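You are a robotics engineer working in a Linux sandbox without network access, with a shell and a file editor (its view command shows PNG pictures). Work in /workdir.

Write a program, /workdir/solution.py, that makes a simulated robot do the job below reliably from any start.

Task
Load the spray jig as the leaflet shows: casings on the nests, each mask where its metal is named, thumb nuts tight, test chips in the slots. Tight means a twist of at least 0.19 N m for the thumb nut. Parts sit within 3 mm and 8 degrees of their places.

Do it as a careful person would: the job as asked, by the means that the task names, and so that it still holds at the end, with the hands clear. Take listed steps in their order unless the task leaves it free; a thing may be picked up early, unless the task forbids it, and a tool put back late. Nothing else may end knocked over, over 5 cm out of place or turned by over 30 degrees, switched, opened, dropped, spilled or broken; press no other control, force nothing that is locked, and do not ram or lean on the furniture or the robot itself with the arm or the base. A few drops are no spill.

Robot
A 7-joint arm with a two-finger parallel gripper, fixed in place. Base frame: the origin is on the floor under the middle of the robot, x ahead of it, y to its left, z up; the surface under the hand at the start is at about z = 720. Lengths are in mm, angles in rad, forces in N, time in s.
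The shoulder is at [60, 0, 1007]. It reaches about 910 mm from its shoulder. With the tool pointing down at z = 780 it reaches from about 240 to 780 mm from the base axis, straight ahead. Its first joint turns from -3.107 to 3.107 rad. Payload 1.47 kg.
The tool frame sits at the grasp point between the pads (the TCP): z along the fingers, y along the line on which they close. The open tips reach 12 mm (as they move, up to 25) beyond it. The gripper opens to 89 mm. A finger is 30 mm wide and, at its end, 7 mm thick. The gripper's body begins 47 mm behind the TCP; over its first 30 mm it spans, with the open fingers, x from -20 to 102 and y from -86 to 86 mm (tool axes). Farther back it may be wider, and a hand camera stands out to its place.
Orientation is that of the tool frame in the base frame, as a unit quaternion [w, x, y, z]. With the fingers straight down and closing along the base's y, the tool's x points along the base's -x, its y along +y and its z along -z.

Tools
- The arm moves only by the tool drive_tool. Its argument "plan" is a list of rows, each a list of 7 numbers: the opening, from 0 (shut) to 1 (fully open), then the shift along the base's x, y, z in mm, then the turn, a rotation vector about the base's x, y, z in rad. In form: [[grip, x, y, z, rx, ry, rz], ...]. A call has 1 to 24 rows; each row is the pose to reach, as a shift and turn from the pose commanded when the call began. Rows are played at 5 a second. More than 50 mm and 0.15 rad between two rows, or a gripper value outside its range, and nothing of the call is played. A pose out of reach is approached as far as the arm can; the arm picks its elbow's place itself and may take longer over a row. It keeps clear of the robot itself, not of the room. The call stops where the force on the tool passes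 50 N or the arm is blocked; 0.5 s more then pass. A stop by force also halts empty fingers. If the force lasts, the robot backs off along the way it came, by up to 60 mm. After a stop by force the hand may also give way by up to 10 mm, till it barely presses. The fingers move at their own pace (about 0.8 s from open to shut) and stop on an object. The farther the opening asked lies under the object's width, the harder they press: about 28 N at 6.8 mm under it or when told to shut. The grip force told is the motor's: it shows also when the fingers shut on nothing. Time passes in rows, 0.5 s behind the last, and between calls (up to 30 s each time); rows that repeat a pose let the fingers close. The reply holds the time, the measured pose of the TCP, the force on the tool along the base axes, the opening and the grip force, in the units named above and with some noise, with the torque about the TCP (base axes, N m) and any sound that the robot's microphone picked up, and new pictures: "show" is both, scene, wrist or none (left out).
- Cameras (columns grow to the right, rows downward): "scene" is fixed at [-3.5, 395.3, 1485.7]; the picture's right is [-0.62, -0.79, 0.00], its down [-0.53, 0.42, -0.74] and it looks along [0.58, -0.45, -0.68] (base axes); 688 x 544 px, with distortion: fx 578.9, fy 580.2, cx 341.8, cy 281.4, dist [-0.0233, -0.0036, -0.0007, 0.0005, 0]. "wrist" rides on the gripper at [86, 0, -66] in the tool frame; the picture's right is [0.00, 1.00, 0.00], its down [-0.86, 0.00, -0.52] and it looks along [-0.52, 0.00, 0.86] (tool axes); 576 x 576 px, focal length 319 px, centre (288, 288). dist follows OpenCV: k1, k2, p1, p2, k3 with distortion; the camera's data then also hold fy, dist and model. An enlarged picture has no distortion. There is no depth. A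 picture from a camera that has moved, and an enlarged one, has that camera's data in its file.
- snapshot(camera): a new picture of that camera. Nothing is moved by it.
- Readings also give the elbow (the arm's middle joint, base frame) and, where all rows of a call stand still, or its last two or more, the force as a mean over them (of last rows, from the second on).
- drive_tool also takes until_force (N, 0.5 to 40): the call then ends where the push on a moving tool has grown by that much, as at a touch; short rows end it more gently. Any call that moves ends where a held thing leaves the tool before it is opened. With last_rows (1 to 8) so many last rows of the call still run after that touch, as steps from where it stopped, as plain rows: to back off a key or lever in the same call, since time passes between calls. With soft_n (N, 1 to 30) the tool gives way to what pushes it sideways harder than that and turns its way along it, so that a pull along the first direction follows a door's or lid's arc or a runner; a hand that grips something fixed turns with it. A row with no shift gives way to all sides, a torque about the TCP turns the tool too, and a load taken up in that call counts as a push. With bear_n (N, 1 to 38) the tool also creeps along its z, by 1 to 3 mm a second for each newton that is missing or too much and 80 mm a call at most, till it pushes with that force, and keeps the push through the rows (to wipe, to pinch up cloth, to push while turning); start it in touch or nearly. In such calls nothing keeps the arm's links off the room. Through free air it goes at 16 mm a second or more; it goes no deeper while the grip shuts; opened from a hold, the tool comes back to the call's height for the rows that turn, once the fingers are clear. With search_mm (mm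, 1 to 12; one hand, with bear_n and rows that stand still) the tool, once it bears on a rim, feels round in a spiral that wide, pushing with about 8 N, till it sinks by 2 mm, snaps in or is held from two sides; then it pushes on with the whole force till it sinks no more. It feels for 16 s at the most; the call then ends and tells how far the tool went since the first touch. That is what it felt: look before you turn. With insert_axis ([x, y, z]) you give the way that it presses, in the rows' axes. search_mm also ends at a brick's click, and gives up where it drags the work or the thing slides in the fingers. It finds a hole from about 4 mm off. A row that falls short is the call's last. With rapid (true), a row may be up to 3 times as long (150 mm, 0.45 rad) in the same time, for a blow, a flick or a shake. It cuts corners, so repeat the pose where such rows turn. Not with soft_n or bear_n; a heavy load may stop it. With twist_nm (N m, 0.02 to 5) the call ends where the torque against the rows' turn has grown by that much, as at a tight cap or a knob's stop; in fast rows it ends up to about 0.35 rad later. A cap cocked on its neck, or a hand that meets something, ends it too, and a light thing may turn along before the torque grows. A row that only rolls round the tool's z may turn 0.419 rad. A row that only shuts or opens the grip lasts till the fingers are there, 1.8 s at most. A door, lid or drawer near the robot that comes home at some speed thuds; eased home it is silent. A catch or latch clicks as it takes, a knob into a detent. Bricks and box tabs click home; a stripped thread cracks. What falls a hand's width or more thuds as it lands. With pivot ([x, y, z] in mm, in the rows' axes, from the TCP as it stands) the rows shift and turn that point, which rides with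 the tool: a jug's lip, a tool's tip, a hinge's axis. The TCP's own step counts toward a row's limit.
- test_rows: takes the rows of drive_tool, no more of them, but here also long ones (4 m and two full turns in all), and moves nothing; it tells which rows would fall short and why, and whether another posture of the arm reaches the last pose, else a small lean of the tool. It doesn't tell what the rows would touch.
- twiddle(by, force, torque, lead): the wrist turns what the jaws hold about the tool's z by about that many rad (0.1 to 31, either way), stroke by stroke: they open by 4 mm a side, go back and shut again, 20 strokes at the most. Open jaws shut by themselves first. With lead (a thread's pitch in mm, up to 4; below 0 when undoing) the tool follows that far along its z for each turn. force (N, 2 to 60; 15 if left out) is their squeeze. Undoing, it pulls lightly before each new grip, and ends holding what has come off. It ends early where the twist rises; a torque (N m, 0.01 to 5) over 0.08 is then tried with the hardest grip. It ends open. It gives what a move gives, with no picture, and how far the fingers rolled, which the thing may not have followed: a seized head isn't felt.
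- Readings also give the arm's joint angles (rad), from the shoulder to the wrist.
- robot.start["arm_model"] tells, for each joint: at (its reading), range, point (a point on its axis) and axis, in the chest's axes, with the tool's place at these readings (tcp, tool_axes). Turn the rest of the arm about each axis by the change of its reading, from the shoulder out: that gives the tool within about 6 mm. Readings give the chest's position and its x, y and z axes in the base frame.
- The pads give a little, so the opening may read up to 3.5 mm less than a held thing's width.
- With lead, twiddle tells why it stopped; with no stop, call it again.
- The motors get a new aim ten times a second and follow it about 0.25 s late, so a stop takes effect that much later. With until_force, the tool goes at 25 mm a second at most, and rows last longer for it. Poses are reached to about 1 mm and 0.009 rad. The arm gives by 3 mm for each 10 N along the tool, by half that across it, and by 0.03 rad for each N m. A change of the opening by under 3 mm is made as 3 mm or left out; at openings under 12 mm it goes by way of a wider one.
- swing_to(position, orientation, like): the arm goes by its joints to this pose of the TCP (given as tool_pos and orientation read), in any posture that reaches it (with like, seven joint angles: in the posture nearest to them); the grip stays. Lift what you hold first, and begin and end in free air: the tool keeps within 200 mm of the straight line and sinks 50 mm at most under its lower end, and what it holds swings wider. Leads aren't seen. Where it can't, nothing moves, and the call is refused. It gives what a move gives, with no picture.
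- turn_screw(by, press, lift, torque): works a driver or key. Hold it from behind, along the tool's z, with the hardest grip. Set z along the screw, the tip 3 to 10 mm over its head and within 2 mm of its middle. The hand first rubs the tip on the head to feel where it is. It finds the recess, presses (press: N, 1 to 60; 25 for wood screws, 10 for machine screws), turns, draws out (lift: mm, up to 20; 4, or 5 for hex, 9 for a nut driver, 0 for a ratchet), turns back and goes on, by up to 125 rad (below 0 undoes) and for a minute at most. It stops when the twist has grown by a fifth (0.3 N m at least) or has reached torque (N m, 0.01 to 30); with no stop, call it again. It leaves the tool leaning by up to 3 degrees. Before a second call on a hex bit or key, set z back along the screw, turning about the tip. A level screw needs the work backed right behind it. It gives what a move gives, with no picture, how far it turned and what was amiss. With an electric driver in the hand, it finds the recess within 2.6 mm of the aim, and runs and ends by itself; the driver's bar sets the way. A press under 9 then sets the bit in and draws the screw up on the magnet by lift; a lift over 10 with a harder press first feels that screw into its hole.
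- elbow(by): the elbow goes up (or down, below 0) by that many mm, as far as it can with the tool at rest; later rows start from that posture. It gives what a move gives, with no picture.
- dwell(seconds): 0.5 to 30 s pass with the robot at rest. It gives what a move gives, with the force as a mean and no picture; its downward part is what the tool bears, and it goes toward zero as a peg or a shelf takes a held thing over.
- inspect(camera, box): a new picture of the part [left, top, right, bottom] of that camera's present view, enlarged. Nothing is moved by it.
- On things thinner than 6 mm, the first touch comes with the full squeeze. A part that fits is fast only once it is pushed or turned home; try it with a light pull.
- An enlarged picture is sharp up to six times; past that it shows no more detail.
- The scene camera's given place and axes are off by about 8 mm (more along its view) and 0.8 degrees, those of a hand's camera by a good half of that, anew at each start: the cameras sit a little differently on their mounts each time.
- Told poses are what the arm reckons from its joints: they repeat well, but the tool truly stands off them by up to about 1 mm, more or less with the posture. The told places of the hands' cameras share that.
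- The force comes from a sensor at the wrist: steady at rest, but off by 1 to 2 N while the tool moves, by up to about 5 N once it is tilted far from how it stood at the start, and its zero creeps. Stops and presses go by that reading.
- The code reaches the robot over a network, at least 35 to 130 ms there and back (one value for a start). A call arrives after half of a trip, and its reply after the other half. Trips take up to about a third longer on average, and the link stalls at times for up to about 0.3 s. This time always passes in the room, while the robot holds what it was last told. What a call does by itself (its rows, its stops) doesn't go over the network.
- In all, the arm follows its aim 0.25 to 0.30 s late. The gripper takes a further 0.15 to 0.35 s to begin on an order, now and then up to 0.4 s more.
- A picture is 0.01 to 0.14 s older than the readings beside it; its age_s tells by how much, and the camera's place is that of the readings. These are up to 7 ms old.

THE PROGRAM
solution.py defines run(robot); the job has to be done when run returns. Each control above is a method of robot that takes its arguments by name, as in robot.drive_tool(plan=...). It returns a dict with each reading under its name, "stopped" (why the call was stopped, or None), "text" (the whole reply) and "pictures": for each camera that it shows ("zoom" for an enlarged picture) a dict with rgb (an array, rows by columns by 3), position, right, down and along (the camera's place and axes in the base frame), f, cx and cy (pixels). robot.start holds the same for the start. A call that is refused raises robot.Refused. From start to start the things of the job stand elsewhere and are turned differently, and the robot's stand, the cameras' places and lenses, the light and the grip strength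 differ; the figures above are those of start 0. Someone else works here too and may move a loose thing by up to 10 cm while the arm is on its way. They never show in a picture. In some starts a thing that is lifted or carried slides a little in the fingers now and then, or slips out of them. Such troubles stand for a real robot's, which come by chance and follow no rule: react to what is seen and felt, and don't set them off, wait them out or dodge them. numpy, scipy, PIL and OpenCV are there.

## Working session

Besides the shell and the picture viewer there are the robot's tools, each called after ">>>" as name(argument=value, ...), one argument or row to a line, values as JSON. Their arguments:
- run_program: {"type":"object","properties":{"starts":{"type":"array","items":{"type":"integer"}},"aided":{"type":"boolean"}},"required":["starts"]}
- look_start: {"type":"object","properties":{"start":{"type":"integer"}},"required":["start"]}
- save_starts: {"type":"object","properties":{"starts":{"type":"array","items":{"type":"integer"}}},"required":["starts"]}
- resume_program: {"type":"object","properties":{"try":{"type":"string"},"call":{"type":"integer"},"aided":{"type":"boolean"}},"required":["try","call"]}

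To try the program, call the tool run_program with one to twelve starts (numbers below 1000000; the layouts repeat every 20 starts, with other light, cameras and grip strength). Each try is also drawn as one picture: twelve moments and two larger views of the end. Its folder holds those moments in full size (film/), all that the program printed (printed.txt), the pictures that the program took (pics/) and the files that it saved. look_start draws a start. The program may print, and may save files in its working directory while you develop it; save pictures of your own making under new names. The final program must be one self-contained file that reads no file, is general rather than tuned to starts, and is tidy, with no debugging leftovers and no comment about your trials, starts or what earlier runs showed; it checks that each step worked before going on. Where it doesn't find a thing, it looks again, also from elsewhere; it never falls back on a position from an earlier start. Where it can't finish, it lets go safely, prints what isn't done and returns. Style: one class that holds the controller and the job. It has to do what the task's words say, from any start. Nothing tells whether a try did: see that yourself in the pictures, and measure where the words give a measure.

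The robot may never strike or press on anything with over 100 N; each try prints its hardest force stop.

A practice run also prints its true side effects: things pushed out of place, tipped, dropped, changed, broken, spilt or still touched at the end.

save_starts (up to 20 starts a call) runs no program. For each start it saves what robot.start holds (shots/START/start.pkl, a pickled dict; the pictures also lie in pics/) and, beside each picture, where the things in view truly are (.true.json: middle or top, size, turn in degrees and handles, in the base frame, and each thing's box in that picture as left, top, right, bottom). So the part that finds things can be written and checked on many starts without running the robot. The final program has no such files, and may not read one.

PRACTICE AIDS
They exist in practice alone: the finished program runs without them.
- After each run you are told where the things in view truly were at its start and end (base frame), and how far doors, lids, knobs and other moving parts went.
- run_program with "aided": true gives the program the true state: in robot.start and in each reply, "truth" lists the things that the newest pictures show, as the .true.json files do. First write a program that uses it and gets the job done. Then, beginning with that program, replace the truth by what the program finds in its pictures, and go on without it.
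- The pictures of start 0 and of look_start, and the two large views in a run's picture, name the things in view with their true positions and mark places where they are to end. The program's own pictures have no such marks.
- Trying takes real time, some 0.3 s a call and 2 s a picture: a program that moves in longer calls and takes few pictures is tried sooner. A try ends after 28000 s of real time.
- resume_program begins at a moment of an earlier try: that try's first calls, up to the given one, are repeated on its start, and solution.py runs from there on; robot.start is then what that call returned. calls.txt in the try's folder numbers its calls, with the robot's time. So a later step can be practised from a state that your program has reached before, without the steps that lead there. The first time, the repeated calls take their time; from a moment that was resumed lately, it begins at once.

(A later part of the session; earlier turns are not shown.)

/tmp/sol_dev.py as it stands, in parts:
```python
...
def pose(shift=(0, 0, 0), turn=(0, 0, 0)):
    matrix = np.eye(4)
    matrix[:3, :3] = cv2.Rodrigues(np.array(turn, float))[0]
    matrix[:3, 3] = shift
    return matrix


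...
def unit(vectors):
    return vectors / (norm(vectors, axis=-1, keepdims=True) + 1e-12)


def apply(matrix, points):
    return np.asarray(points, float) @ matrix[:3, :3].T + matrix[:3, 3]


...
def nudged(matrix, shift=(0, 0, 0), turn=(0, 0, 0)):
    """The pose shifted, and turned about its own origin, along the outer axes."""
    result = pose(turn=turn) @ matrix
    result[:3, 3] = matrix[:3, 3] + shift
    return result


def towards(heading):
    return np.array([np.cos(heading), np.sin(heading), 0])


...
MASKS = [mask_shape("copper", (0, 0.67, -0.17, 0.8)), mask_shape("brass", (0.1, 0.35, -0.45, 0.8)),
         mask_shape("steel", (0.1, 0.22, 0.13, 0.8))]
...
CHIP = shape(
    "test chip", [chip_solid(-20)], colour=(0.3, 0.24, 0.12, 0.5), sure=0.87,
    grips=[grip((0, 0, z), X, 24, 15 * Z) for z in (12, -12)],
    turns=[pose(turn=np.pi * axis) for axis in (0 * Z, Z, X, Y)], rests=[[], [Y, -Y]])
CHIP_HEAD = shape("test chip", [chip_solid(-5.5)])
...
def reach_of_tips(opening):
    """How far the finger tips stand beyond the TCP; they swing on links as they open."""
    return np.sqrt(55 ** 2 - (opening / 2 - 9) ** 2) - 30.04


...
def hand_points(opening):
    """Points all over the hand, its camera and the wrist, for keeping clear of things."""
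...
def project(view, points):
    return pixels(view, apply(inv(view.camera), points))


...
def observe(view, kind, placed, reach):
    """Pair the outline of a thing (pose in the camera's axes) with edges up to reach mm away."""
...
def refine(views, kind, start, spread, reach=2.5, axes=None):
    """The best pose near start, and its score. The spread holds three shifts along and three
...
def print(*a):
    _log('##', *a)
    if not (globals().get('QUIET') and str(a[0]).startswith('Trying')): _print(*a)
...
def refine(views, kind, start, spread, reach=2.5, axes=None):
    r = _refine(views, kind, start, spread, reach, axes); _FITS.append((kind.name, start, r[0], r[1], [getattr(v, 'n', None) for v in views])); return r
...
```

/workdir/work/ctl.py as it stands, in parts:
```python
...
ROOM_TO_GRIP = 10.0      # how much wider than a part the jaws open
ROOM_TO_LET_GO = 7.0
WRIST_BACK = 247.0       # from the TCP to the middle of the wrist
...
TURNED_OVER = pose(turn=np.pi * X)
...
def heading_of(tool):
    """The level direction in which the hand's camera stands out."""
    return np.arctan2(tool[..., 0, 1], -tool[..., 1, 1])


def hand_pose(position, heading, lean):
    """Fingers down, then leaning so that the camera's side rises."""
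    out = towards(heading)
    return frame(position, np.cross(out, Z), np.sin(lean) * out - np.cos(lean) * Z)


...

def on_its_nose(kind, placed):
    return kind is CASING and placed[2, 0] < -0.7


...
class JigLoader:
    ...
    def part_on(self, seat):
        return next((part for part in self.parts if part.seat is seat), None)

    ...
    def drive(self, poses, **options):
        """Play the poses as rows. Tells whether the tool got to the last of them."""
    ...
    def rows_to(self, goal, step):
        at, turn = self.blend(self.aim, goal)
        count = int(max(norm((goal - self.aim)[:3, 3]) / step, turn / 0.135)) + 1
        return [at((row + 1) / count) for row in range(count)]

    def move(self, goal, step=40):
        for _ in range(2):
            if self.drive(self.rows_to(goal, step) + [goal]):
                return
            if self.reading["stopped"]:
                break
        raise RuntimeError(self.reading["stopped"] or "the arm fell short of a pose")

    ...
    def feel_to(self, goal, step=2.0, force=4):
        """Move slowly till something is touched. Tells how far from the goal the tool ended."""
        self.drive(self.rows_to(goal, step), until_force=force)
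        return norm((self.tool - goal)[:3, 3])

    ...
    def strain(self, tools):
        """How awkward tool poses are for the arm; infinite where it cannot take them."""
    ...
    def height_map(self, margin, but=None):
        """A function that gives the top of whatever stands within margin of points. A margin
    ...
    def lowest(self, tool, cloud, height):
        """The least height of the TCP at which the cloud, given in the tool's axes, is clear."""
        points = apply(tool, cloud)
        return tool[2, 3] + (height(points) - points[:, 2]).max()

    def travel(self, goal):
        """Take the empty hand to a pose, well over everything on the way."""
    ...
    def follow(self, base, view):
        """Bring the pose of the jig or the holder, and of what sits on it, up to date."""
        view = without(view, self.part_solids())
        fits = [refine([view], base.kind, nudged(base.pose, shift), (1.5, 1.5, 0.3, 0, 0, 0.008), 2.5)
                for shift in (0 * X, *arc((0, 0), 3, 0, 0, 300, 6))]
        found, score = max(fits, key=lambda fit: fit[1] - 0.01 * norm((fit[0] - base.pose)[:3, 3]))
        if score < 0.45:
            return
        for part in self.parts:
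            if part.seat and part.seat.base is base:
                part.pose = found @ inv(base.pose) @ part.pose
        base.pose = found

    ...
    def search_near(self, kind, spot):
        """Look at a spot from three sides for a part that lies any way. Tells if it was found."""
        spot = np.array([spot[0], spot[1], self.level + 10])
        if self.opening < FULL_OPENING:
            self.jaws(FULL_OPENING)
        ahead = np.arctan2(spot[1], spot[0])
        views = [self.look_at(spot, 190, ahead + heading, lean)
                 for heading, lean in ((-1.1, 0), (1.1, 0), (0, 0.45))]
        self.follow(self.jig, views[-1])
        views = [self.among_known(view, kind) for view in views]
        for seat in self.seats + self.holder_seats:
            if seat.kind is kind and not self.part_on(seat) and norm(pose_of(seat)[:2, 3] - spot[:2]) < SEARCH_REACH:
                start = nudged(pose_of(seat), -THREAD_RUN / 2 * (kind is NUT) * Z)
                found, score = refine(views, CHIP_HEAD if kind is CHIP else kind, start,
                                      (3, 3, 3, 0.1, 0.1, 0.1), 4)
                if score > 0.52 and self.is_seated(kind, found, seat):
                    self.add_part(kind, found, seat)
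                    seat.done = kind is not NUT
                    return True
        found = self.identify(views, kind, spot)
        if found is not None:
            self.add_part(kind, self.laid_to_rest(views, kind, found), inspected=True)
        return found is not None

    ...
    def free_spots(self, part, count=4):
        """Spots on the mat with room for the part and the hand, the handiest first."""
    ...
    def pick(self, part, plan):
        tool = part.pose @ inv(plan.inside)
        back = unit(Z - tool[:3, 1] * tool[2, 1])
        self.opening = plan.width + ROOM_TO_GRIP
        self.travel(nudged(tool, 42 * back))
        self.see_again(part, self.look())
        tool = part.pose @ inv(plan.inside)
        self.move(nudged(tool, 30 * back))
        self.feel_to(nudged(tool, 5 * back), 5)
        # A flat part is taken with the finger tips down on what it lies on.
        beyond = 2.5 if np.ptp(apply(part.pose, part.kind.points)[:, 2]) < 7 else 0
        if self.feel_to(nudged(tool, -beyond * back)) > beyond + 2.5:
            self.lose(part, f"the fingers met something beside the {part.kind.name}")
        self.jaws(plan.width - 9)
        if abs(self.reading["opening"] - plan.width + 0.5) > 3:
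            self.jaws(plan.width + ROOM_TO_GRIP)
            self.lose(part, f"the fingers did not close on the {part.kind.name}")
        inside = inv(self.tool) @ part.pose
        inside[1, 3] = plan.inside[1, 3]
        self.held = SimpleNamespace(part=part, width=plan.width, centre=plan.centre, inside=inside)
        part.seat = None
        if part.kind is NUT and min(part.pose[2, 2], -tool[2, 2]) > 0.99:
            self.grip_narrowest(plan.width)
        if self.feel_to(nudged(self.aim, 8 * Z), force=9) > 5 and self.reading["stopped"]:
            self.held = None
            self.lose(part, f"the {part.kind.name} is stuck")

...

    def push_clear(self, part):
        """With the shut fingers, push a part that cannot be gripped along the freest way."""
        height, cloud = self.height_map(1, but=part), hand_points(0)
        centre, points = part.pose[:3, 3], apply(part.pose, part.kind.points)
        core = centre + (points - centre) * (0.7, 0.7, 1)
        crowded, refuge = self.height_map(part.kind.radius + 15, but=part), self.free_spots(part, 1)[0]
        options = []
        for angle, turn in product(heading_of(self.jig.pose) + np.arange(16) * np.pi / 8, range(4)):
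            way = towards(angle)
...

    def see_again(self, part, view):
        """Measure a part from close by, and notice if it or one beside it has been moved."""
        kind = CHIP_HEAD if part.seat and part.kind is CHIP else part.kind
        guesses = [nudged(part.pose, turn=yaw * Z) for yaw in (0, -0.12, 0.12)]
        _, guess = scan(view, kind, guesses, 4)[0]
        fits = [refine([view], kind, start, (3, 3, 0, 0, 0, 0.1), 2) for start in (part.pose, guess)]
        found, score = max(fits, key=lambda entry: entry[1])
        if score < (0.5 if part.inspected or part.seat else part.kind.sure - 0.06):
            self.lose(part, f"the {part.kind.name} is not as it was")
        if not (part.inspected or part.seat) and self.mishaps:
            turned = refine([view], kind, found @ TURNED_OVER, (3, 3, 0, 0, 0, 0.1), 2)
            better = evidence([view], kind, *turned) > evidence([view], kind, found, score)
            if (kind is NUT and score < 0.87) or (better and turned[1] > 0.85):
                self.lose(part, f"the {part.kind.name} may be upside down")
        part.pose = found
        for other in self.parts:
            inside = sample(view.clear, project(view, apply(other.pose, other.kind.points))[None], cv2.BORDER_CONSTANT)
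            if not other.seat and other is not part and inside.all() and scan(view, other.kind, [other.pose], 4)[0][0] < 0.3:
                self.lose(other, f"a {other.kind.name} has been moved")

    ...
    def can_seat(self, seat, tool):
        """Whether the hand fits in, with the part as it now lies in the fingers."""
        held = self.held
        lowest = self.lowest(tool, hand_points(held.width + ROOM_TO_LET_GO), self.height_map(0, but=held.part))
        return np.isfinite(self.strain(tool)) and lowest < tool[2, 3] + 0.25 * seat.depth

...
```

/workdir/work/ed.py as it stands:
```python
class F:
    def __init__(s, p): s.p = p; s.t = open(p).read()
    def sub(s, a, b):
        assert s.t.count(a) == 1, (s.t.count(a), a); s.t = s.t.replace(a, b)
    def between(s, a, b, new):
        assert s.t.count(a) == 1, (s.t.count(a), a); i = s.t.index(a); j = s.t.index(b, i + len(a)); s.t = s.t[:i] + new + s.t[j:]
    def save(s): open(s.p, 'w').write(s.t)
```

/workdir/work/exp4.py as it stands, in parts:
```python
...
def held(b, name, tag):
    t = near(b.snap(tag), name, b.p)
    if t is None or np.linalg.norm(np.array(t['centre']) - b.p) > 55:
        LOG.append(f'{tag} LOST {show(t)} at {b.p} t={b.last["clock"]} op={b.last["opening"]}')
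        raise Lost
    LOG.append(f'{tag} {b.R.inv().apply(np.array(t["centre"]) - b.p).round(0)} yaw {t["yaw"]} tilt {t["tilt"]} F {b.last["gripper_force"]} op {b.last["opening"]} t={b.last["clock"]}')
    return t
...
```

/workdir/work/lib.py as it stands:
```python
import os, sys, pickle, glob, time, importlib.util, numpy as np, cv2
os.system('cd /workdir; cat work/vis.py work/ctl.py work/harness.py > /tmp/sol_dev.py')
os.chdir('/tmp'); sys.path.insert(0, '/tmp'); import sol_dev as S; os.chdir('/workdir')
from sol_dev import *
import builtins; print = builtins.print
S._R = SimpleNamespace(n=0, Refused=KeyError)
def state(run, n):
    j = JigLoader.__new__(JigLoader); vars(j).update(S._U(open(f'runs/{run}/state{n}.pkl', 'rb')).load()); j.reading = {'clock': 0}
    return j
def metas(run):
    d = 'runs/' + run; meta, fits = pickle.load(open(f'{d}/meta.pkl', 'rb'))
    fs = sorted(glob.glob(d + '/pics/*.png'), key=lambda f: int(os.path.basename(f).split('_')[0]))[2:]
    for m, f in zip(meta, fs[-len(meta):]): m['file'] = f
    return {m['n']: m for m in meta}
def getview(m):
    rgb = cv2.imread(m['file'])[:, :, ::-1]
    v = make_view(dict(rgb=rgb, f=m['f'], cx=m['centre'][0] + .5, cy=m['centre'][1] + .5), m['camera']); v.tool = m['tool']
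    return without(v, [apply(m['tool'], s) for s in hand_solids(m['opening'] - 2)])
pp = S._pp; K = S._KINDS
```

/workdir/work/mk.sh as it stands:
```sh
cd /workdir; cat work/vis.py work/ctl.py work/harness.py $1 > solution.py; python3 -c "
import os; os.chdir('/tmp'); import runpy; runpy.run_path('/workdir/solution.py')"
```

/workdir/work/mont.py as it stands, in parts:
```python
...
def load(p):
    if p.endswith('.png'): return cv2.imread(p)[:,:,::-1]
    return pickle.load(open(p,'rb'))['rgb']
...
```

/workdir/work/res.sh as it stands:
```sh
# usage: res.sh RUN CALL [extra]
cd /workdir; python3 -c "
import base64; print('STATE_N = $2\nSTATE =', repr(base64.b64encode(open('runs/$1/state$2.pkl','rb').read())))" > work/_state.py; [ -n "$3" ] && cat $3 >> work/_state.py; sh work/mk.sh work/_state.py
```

View /workdir/work/v.png

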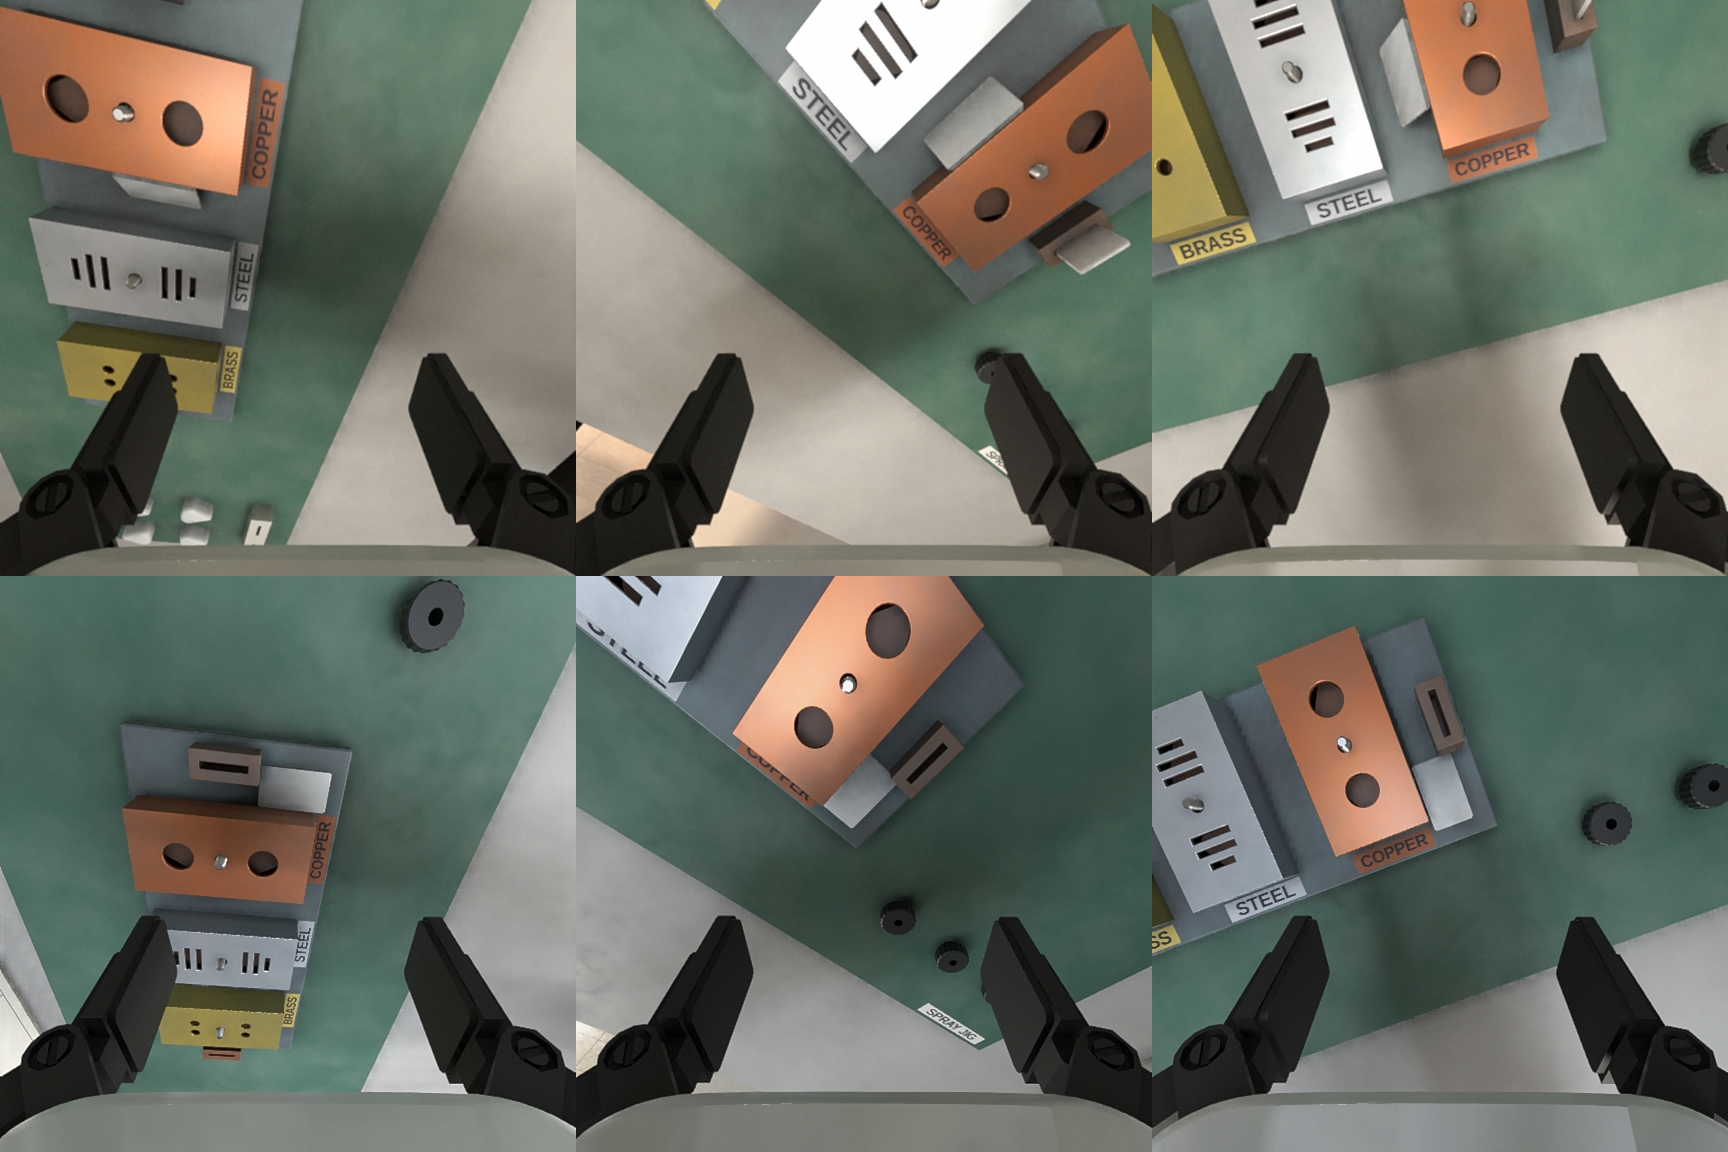

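```bash
cd /workdir; grep -n "shifted in" -B7 runs/037_start125/log.txt | sed 's/  */ /g' | cut -c1-230; echo; grep -n "not as it was" -B4 runs/037_start125/log.txt | sed 's/  */ /g' | cut -c1-230; echo; grep -n "met something\|not close" -B5 runs/037_start125/log.txt | sed 's/  */ /g' | cut -c1-230; echo;  grep -n "does not sit" -B12 runs/037_start123/log.txt | sed 's/  */ /g' | cut -c1-230; grep " follow" runs/037_start125/log.txt | head -12 | sed 's/  */ /g'
```

```text
18-88/52 sits True [ 0.39 0.39 0.08 0.55 -0.08 0.08] [0.99]
19-@ 52 transfer
20-88/52 plan brass mask [ 665.8 -405.2 740.6 0. 0. 1.8] -> [632.6 -22.3 751.2 0. 0. -0.2] c -0.6 54 [0. 0. 2.] in [-0.3 0. 15.9] head/lean [(0.03, 0.16), (-0.0, 0.16)]
21-93/56 see_again [0.79 0.38 0. 0. 0. 0.17] [0.79 0.79]
22-100/61 pick op 54.0 22.7 err [ 0.21 0. 0.96 -0.08 -0.12 0.14]
23-110/69 see_in_hand [ 0.59 0.68 -1.37 -0. 0.05 -0.08] [1. 0.57 0.74 1. 0.54]
24-110/70 follow [ 0.16 0.44 -0.29 0. 0. -0.19] [0.91 0.92]
25:## Trying again: the brass mask has shifted in the fingers

226-974/443 check_jig [-0.058, 0.047, -0.141, 2.452, 0.421, 0.222, -0.59]
227-@ 443 transfer
228-974/443 plan test chip [512.7 229.6 751.8 -0.1 1.8 89.9] -> [ 631.9 -244. 761.8 0. 0. -0.1] c -0.7 24 [ 0. 0. 12.] in [ 0. 0. 28.9] head/lean [(-0.0, -0.0), (-1.57, -0.0)]
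229- see_again failed [np.float64(0.41), np.float64(0.41)]
230:## Trying again: the test chip is not as it was
--
238-993/456 check_jig [0.014, 0.049, -0.215, 2.449, 0.431, 0.227, -0.595]
239-@ 456 transfer
240-993/456 plan test chip [512.5 229.7 752.2 -0.3 2.6 90.3] -> [ 632.2 -243.8 761.8 0. 0. -0.1] c -0.6 24 [ 0. 0. 12.] in [ 1. 0. 28.8] head/lean [(0.0, -0.08), (-1.57, -0.09)]
241- see_again failed [np.float64(0.39), np.float64(0.39)]
242:## Trying again: the test chip is not as it was

141-542/279 check_jig [0.089, 0.045, -0.284, 2.454, 0.45, 0.222, -0.609]
142-@ 279 transfer
143-542/279 plan test chip [659.2 123.3 731.1 -90. -0. 58.8] -> [ 632. -243.5 761.7 0. 0. -0.1] c 4.1 24 [ 0. 0. 12.] in [-6.8 -0. 36.7] head/lean [(-0.54, 1.12), (-1.57, -0.45)]
144-546/282 see_again [ 0.47 -2.39 0. 0. 0. -0.26] [0.98 0.99]
145-550/285 feel_to [ 0.01 -0.05 5.99] [-0.3, 0.6, 1.0]
146:## Trying again: the fingers met something beside the test chip
--
261-1118/501 search_near test chip True (array([ 586.5, -234.6, 741.9, -90. , 0. , 103.7]), False)
262-1118/501 take_stock tes:512,280,89 cas:658,220,172 cas:729,290,8 cas:729,220,-10 cas:587,220,176 cas:587,291,-175 cas:659,290,3 thu:541,-379,-3 thu:542,-315,-1 thu:541,-441,2 tes:586,-235,104 [0.91 0.9 0.89 0.9 0.9 0.9 0.9 0.9
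263-@ 501 transfer
264-1118/501 plan test chip [ 586.5 -234.6 741.9 -90. 0. 103.7] -> [ 632.1 -244.7 762.2 0. 0. -0.3] c 4.7 24 [ 0. 0. 12.] in [-7.7 0. 38.1] head/lean [(0.24, 1.2), (-1.58, -0.37)]
265-1130/504 see_again [-1.4 -0.86 0. -0. -0. -0.69] [0.94 0.94]
266:## Trying again: the fingers did not close on the test chip

71-238/143 see_again [ 0.54 -1.94 0. -0. 0. 0.12] [0.95 0.95]
72-242/146 feel_to [0.05 0.34 4.66] [1.0, 0.3, 0.2]
73-245/148 pick op 24.1 22.8 err [-2.17 0. 1.12 0.01 0.05 0.12]
74-252/152 see_in_hand [ 2.7 -0.5 -2.29 -0.6 -3.25 -1.55] [1. 1. 1. 0.74 0.99]
75-252/153 follow [ 0.44 -2.09 0.05 0. 0. -0.1 ] [0.53 0.57]
76-256/156 feel_to [ 0.41 -0.03 18.05] [0.0, 0.3, 0.9]
77-256/156 lower_in False [ 0.41 -0.03 15.55] [0.0, 0.3, 0.9]
78-257/158 see_in_hand [ 0.08 -0.01 -0.61 -0.08 1.28 -0.26] [1. 1. 0.99 0.94 0.95 1. ]
79-257/159 follow [-0.7 2.05 0.39 0. 0. 0.03] [0.79 0.79]
80-262/162 feel_to [ 0.18 -0.74 5.63] [1.3, -0.7, -2.2]
81-262/162 lower_in True [ 0.18 -0.74 3.13] [1.3, -0.7, -2.2]
82-265/165 sits False [ 0.68 -2.39 1.1 -9.31 0.42 0.59] [1.]
83:## Trying again: the test chip does not sit right
50/29 follow [-0.4 0.37 -0.87 0. 0. -0.03] [0.79 0.79]
63/33 follow [ 0.44 -0.02 0.4 0. 0. 0.12] [0.97 0.97]
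78/46 follow [ 0.18 -0.17 0.17 0. 0. -0.09] [0.91 0.91]
110/70 follow [ 0.16 0.44 -0.29 0. 0. -0.19] [0.91 0.92]
136/87 follow [-1.06 1.57 0.01 0. 0. 0.18] [0.5 0.53]
146/89 follow [ 0.74 -1.66 -0.15 0. 0. -0.01] [0.96 0.96]
164/105 follow [ 0.22 0.31 -0.37 0. 0. 0.07] [0.92 0.92]
197/129 follow [-0.34 -0.5 0.61 0. 0. 0.02] [0.87 0.87]
208/137 follow [ 0.46 -0.18 -0.11 0. 0. -0.02] [0.89 0.9 ]
242/157 follow [ 0.36 0.81 -0.51 0. 0. 0.21] [0.88 0.88]
271/170 follow [ 0.09 -0.17 0.1 0. 0. -0.02] [0.83 0.83]
290/180 follow [-0.24 0.28 -0.11 0. 0. -0.12] [0.89 0.89]
```

```bash
cd /workdir/work; grep "lower_in\|see_again" ../runs/037_start125/log.txt | head -12 | sed 's/  */ /g'; python3 - <<'E' 2>/dev/null
from lib import *
M = metas('037_start125')
for n, kind, p in ((56, MASKS[1], pose((665.8, -405.2, 740.6), (0, 0, 0.03))),):
    v = getview(M[n])
    for sp in ((3, 3, 0, 0, 0, .1), (3, 3, 1, 0, 0, .1), (3, 3, 3, .03, .03, .1)):
        f, s = refine([v], kind, p, sp, 2); print(n, pp(f), s)
j = state('037_start125', 443); part = [p for p in j.parts if p.kind is CHIP and p.seat][0]
part = min((p for p in j.parts if p.kind is CHIP), key=lambda p: abs(p.pose[1, 3] - 230))
n = min(k for k in M if k > 443); v = getview(M[n]); im = cv2.imread(M[n]['file'])
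for sp in ((3, 3, 0, 0, 0, .1), (3, 3, 1, 0, 0, .1), (3, 3, 3, .03, .03, .1)):
    f, s = refine([v], CHIP_HEAD, part.pose, sp, 2); print(n, pp(f), s)
print(pp(j.holder.pose))
uv = project(v, part.pose[:3, 3]); x0, y0 = (uv - 90).astype(int); s = 5
c = cv2.resize(im[y0:y0 + 180, x0:x0 + 180], None, fx=s, fy=s, interpolation=cv2.INTER_CUBIC); c2 = c.copy()
o = observe(v, CHIP_HEAD, inv(v.camera) @ f, 0.6)
for p, w, g in zip(project(v, apply(f, o.points)), o.weight, o.gap):
    cv2.circle(c2, tuple(((p - (x0, y0) + .5) * s).round().astype(int).tolist()), 2, (0, 255, 0) if w > .5 and abs(g) < 0.9 else (0, 0, 255), -1)
cv2.imwrite('work/v.png', np.hstack([c, c2]))
E
```

```text
66/36 see_again [0.44 0.06 0. 0. 0. 0.03] [0.97 0.97]
85/49 lower_in True [ 0.37 -0.23 -0.06] [-0.4, 0.1, 0.6]
93/56 see_again [0.79 0.38 0. 0. 0. 0.17] [0.79 0.79]
148/91 see_again [ 0.39 -0.25 0. -0. 0. -0. ] [0.99 0.99]
170/108 lower_in True [0.23 0.1 0.57] [0.0, 0.3, -0.2]
179/115 see_again [ 1.67 -0.79 0. 0. 0. 0.41] [0.83 0.83 0.43]
204/132 lower_in True [-0.32 -0.47 0.4 ] [-0.1, 0.5, 0.7]
211/139 see_again [-0.26 -0.04 0. 0. 0. 0.59] [0.98 0.57]
501/252 see_again [-1.37 -0.58 0. -0. 0. 0.08] [0.99 0.99]
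518/266 lower_in False [-0.24 0.23 2.72] [-0.4, 0.8, 0.4]
546/282 see_again [ 0.47 -2.39 0. 0. 0. -0.26] [0.98 0.99]
582/301 see_again [-0.96 -0.17 0. -0. 0. 0.31] [1. 1.]
56 [ 666.6 -404.8  740.6    0.     0.     1.9] 0.7923508605640447
56 [ 666.9 -405.   742.5    0.     0.     1.8] 0.9947199113035861
56 [ 667.  -405.   742.6    0.4   -0.2    1.8] 0.9948183446623899
445 [512.8 229.8 751.8  -0.1   1.8  90.8] 0.412072743761752
445 [513.  229.8 752.1  -0.1   1.8  90.8] 0.4119404875504755
445 [513.6 229.9 753.2   0.    1.7  90.8] 0.41272603023575044
[512.2 254.8 737.5   0.    0.   90. ]
```

View /workdir/work/v.png

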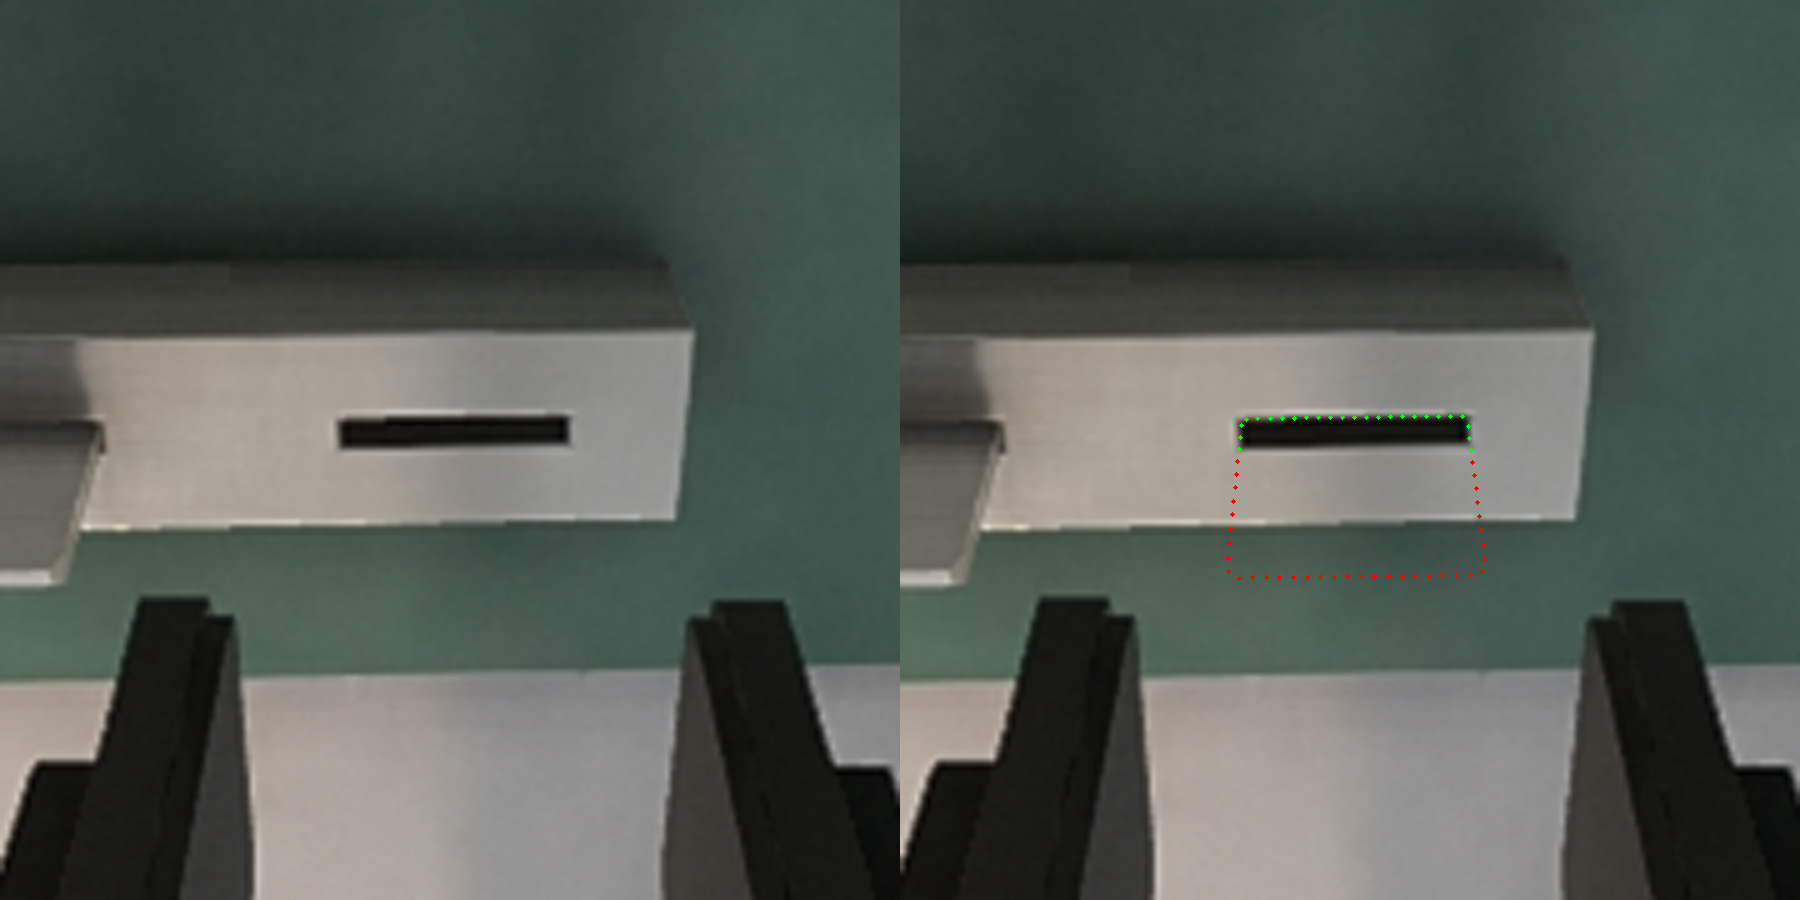

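```bash
cd /workdir; python3 - <<'E'
import glob, pickle, numpy as np, collections
D = collections.defaultdict(list)
for f in sorted(glob.glob('runs/02[4-9]*/meta.pkl') + glob.glob('runs/03*/meta.pkl')):
    try: meta, fits = pickle.load(open(f, 'rb'))
    except Exception: continue
    prev = None
    for name, start, found, score, ns in fits:
        if name == 'test chip' and abs(start[2, 2]) > 0.995:
            p = start[:3, 3]
            where = 'holder' if abs(p[0] - 511) < 5 and abs(p[2] - 751) < 3 and min(abs(p[1] - 230), abs(p[1] - 280)) < 5 else 'jig' if abs(p[0] - 630) < 4 and abs(p[2] - 760) < 3 and min(abs(p[1] - 32), abs(p[1] + 242)) < 4 else None
            if where and (len(ns) == 1 or ns != prev): D[where, len(ns)].append(round(float(score), 2))
            prev = ns
for k, v in D.items(): print(k, len(v), sorted(v)[:45] if k[1] == 1 else sorted(v))
E
```

```text
('holder', 1) 314 [0.39, 0.39, 0.41, 0.41, 0.42, 0.42, 0.43, 0.43, 0.43, 0.43, 0.43, 0.43, 0.43, 0.44, 0.44, 0.44, 0.44, 0.44, 0.44, 0.44, 0.45, 0.45, 0.45, 0.46, 0.47, 0.57, 0.78, 0.81, 0.82, 0.84, 0.85, 0.85, 0.85, 0.86, 0.87, 0.87, 0.88, 0.89, 0.89, 0.89, 0.9, 0.9, 0.9, 0.9, 0.9]
('jig', 3) 43 [0.04, 0.05, 0.07, 0.08, 0.09, 0.1, 0.1, 0.1, 0.11, 0.12, 0.13, 0.14, 0.15, 0.15, 0.16, 0.18, 0.18, 0.19, 0.21, 0.22, 0.23, 0.24, 0.27, 0.28, 0.3, 0.3, 0.31, 0.33, 0.37, 0.5, 0.54, 0.59, 0.62, 0.66, 0.69, 0.72, 0.73, 0.74, 0.74, 0.76, 0.88, 0.89, 0.91]
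('jig', 1) 73 [0.27, 0.3, 0.35, 0.43, 0.52, 0.6, 0.8, 0.89, 0.89, 0.9, 0.95, 0.97, 0.97, 0.97, 0.97, 0.97, 0.97, 0.97, 0.97, 0.97, 0.97, 0.97, 0.98, 0.98, 0.98, 0.98, 0.98, 0.98, 0.98, 0.98, 0.99, 0.99, 0.99, 0.99, 0.99, 0.99, 0.99, 0.99, 0.99, 0.99, 0.99, 0.99, 0.99, 0.99, 0.99]
('holder', 3) 3 [0.62, 0.67, 0.69]
```

```bash
cd /workdir; grep -H " sits " runs/02[5-9]*/log.txt runs/03*/log.txt | sed 's/  */ /g' | awk '{s=$NF; gsub(/[\[\]]/,"",s); if (s+0<0.8 && $3=="True") print}' | cut -c6-150
```

```text
025_start103/log.txt:1187/484 sits True [ 0.41 0.26 0.21 -0.74 0.6 0.75] [0.78]
025_start103/log.txt:1452/566 sits True [ 0.53 0.32 0.06 -0.13 0.64 0.75] [0.73]
027_start34/log.txt:1334/617 sits True [ 0.25 0.4 0.42 -0.66 -0.39 0.11] [0.6]
```

```bash
cd /workdir; grep -n "1334/617" -B14 -A3 runs/027_start34/log.txt | sed 's/  */ /g' | cut -c1-170 | tail -32; grep -n "1452/566" runs/025_start103/log.txt | sed 's/  */ /g' | cut -c1-170;  cd work; python3 - <<'E' 2>/dev/null
from lib import *
M = metas('027_start34'); a = cv2.imread(M[617]['file']); M = metas('025_start103'); b = cv2.imread(M[566]['file'])
cv2.imwrite('work/v.png', cv2.resize(np.hstack([a[60:360], b[60:360]]), None, fx=1.6, fy=1.6))
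E
```

```text
288-1308/596 sits True [ 0.06 0.26 0.56 0.17 0.53 -0.38] [1.]
289-1308/596 sits True [-0.28 0.24 0.73 -1.07 -1.49 0.03] [0.81]
290-1308/596 sits True [-0.18 -0.08 0.89 -0.05 1.35 0.02] [0.96]
291-1308/596 sits True [-0.23 -0.34 0.98 0.52 -0.59 1.09] [0.91]
292-1308/596 sits True [ 0.37 0.03 -0.07 -0.59 0.06 -0.65] [1.]
293-1308/596 check_jig [-0.051, 0.019, -0.143, 2.473, 0.405, 0.223, -0.567]
294-@ 596 transfer
295-1308/596 plan test chip [ 631.3 109.4 747.1 180. 0. -179.8] -> [630.2 31.7 759. 180. 0. 179.5] w 24 [ 0. 0. -12.] in [ 0. 0. 28.9] head/lean [(1.57, -0.0), (1.56, -0.
296-1313/599 see_again [ 0.3 0.02 0. -0. 0. -0.23] [1. 1.]
297-1320/604 pick op 23.9 22.7 err [ 0.24 0. 0.18 -0. -0.16 -0.28]
298-1326/610 see_in_hand [-0.07 -0.28 -0.56 -0. -0.32 -0.12] [0.91 0.83 0.44 0.94 0.91 0.94]
299-1326/611 follow [-0.25 0.29 0.19 0. 0. 0.12] [0.75]
300-1331/614 feel_to [ 0.04 -0.08 2.95] [0.8, -0.4, 0.6]
301-1331/614 lower_in True [ 0.04 -0.08 0.45] [0.8, -0.4, 0.6]
302:1334/617 sits True [ 0.25 0.4 0.42 -0.66 -0.39 0.11] [0.6]
303-1338/619 follow [ 0.35 0.54 -0.2 0. 0. -0.11] [0.88]
304-1338/619 sits True [-0.18 1.36 0.24 3.58 0.06 -0.6 ] [0.99]
305-1338/619 sits True [ 0.03 -0.61 1.12 0.61 0.05 -0.65] [0.99]
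257:1452/566 follow [ 0.98 -0.11 -0.25 0. 0. 0.05] [0.98]
258:1452/566 sits True [-0.08 -0.45 -0.07 0.06 -1.03 0.54] [0.97]
259:1452/566 sits True [ 0.53 0.32 0.06 -0.13 0.64 0.75] [0.73]
260:1452/566 sits True [ 0.32 -0.36 -0.31 -0.17 -0.43 0.49] [1.]
261:1452/566 sits True [ 0.09 -0.2 -0.55 0.06 1.14 -0.05] [1.]
262:1452/566 sits True [ 0.13 0.15 -0.18 -0.22 -0.3 0.81] [1.]
263:1452/566 check_jig [-1.791, 0.096, 1.566, 2.508, 0.07, 0.199, -0.314]
```

View /workdir/work/v.png

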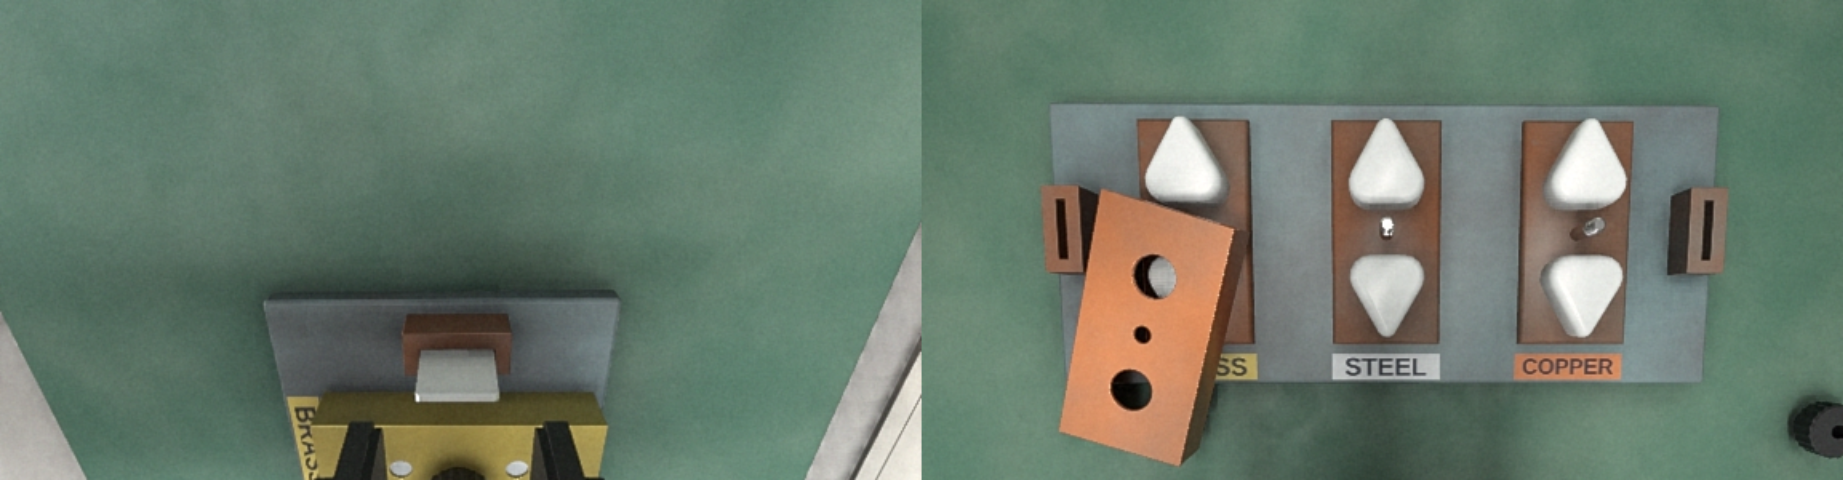

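```bash
cd /workdir; python3 - <<'E'
import sys; sys.path.insert(0, 'work')
from ed import F
c = F('work/ctl.py')
c.sub("ROOM_TO_LET_GO = 7.0", "ROOM_TO_LET_GO = 6.0")
c.sub("hand_points(held.width + ROOM_TO_LET_GO), self.height_map(0", "hand_points(held.width + 2), self.height_map(0")
c.sub("        for seat in self.seats + self.holder_seats:\n            if seat.kind is kind and not self.part_on(seat) and norm", "        for seat in self.seats:\n            if seat.kind is kind and not self.part_on(seat) and norm")
c.sub("fit[1] - 0.01 * norm(", "fit[1] - 0.03 * norm(")
c.sub('''def on_its_nose(kind, placed):''', '''def lies_flat(part):
    return np.ptp(apply(part.pose, part.kind.points)[:, 2]) < 7


def on_its_nose(kind, placed):''')
c.sub('''        beyond = 2.5 if np.ptp(apply(part.pose, part.kind.points)[:, 2]) < 7 else 0
        if self.feel_to(nudged(tool, -beyond * back)) > beyond + 2.5:''', '''        beyond = 4 * lies_flat(part)
        if self.feel_to(nudged(tool, -beyond * back)) > 1.7 * beyond + 2.5:''')
c.sub('''        fits = [refine([view], kind, start, (3, 3, 0, 0, 0, 0.1), 2) for start in (part.pose, guess)]
''', '''        # Only a large part's size tells its distance.
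        spread = (3, 3, kind.radius > 40, 0, 0, 0.1)
        fits = [refine([view], kind, start, spread, 2) for start in (part.pose, guess)]
''')
c.sub("found @ TURNED_OVER, (3, 3, 0, 0, 0, 0.1), 2)", "found @ TURNED_OVER, spread, 2)")
c.between("    def push_clear(self, part):", "    def see_again(", '''    def plan_push(self, part):
        """Where the shut fingers start, and their shift, to get a part into the open; or None.
        They push from behind it, or press on top of it if it lies flat."""
        height, cloud, tip = self.height_map(1, but=part), hand_points(0), reach_of_tips(0)
        centre, points = part.pose[:3, 3], apply(part.pose, part.kind.points)
        bottom, top = points[:, 2].min(), points[:, 2].max()
        core = centre + (points - centre) * (0.7, 0.7, 1)
        crowded, refuge = self.height_map(part.kind.radius + 15, but=part), self.free_spots(part, 1)[0]
        options = [(np.inf, None)]
        for angle in heading_of(self.jig.pose) + np.arange(16) * np.pi / 8:
            way, steps = towards(angle), np.arange(20, 130, 5)
            crowding = np.abs(crowded(centre + steps[:, None] * way) - self.level)
            length = steps[np.argmin(crowding + steps / 20)]
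            snag = max((height(core + step * way) - bottom).max() for step in range(10, length, 5))
            toll = max(snag, 0) / 2 + crowding.min() / 10 + (length + norm(centre + length * way - refuge)) / 100
            for turn, aside in product(range(4), (0, -3, 3, -6, 6)):
                behind = 0 if lies_flat(part) else ((centre - points) @ way).max() + (12 if turn % 2 else 20)
                tool = hand_pose(centre - behind * way + aside * np.cross(Z, way), angle + turn * np.pi / 2, 0)
                z = max(self.lowest(nudged(tool, step * way), cloud, height) for step in range(0, length + 6, 5))
                tool[2, 3] = max(z + 1.5, bottom + 1 + tip)
                bite = top - tool[2, 3] + tip
                cost = toll + self.strain(tool) + self.strain(nudged(tool, length * way)) + abs(aside) / 8
                cost += max(6 - bite, 0) + 20 * (bite < 1) + self.random.uniform(0, 0.3 * self.mishaps)
                options.append((cost, (tool, (length + 5) * way)))
        return min(options, key=lambda option: option[0])[1]

    def push_clear(self, part):
        """Move a part that cannot be gripped where it lies."""
        push = self.plan_push(part)
        if not push:
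            return
        tool, shift = push
        self.opening = 0.0
        self.travel(nudged(tool, 40 * Z))
        self.feel_to(nudged(tool, -3 * lies_flat(part) * Z), 4)
        start = self.tool
        if lies_flat(part):
            self.drive([self.aim] * 4 + self.rows_to(nudged(self.aim, shift), 9), bear_n=4)
        else:
            self.feel_to(nudged(self.aim, shift), 4, force=8)
            self.move(nudged(self.aim, -3 * unit(shift)))
        # It is sought part of the way along, as it may have been left behind.
        part.pose = nudged(part.pose, 0.65 * (self.tool - start)[:3, 3])

''')
c.save()
E
grep -n "@" runs/037_start125/log.txt | tail -12; grep -n "@" runs/037_start123/log.txt | sed -n 14,24p; cat work/h_lim.py; grep -n "def between" -A8 work/ed.py
```

```text
312:@ 576 recover
317:@ 585 transfer
321:@ 589 recover
326:@ 598 transfer
330:@ 603 recover
335:@ 612 transfer
339:@ 617 recover
344:@ 626 transfer
349:@ 631 recover
354:@ 640 transfer
358:@ 645 recover
363:@ 654 transfer
131:@ 253 transfer
134:@ 258 recover
139:@ 267 transfer
142:@ 272 recover
147:@ 281 transfer
150:@ 286 recover
155:@ 295 transfer
158:@ 300 recover
163:@ 309 transfer
166:@ 314 recover
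171:@ 323 transfer
def HOOK(j):
    global MOST_MISHAPS
    j.mishaps = 0; MOST_MISHAPS = 7
    put = j.put; n0 = sum(s.done for s in j.seats)
    def put2(seat, turn):
        put(seat, turn)
        if sum(s.done for s in j.seats) >= n0 + globals().get('STEPS', 1): raise KeyboardInterrupt
    def work(w=j.work):
        try: w()
        except KeyboardInterrupt: print('step done')
    j.put, j.work = put2, work
5:    def between(s, a, b, new):
6-        assert s.t.count(a) == 1, (s.t.count(a), a); i = s.t.index(a); j = s.t.index(b, i + len(a)); s.t = s.t[:i] + new + s.t[j:]
7-    def save(s): open(s.p, 'w').write(s.t)
```

```bash
cd /workdir; sh work/res.sh 037_start125 654 work/h_lim.py
```

```text
(no output)
```

>>> resume_program(
  try="037_start125",
  call=654,
)

```text
start 125: the program ran to its end; ended at 1717 s after 99 calls; force stops 0; side effects: none; picture: runs/038_start125/film.png
truly, at the start (base frame, mm): white casing middle [725.0, 290.0, 735.0], turned -82.0 degrees; white casing middle [725.0, 220.0, 735.0], turned -100.0 degrees; white casing middle [655.0, 290.0, 735.0], turned -87.0 degrees; white casing middle [655.0, 220.0, 735.0], turned 82.0 degrees; white casing middle [585.0, 290.0, 735.0], turned 95.0 degrees; white casing middle [585.0, 220.0, 735.0], turned 86.0 degrees; brass spray mask middle [665.0, -402.0, 739.0], turned -88.0 degrees; steel spray mask middle [665.0, -487.0, 739.0], turned -92.0 degrees; copper spray mask middle [665.0, -317.0, 739.0], turned -89.0 degrees; test chip middle [510.0, 280.0, 751.0], turned -90.0 degrees; test chip middle [510.0, 230.0, 751.0], turned -90.0 degrees; thumb nut middle [540.0, -315.0, 736.0], turned -90.0 degrees; thumb nut middle [540.0, -377.0, 736.0],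 turned -90.0 degrees; thumb nut middle [540.0, -439.0, 736.0], turned -90.0 degrees; spray jig board middle [625.0, -95.0, 733.0], turned -90.0 degrees; spray jig middle [625.0, -105.0, 747.0], turned -90.0 degrees
truly, at the end (base frame, mm): white casing middle [725.0, 290.0, 735.0], turned -82.0 degrees; white casing middle [725.0, 220.0, 735.0], turned -100.0 degrees; white casing middle [655.0, 290.0, 735.0], turned -87.0 degrees; white casing middle [655.0, 220.0, 735.0], turned 82.0 degrees; white casing middle [585.0, 290.0, 735.0], turned 95.0 degrees; white casing middle [585.0, 220.0, 735.0], turned 86.0 degrees; brass spray mask middle [630.0, -20.0, 749.0], turned -90.0 degrees; steel spray mask middle [630.0, -104.0, 749.0], turned -90.0 degrees; copper spray mask middle [631.0, -189.0, 749.0], turned -90.0 degrees; test chip middle [510.0, 280.0, 751.0], turned -90.0 degrees; test chip middle [591.0, -231.0, 739.0], turned -96.0 degrees; thumb nut middle [540.0, -315.0, 736.0], turned -90.0 degrees; thumb nut middle [540.0, -377.0, 736.0], turned -90.0 degrees; thumb nut middle [540.0, -439.0, 736.0], turned -90.0 degrees; spray jig middle [625.0, -105.0, 747.0], turned -90.0 degrees; spray jig board middle [625.0, -95.0, 733.0], turned -90.0 degrees
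Trying again: the test chip had to be pushed clear to be gripped
Trying again: the test chip had to be pushed clear to be gripped
Trying again: the test chip had to be pushed clear to be gripped
Trying again: the test chip had to be pushed clear to be gripped
Trying again: the test chip had to be pushed clear to be gripped
Trying again: the test chip had to be pushed clear to be gripped
Trying again: the test chip had to be pushed clear to be gripped
Trying again: the test chip had to be pushed clear to be gripped
Giving up: the test chip had to be pushed clear to be gripped
Not done: test chip, test chip
```

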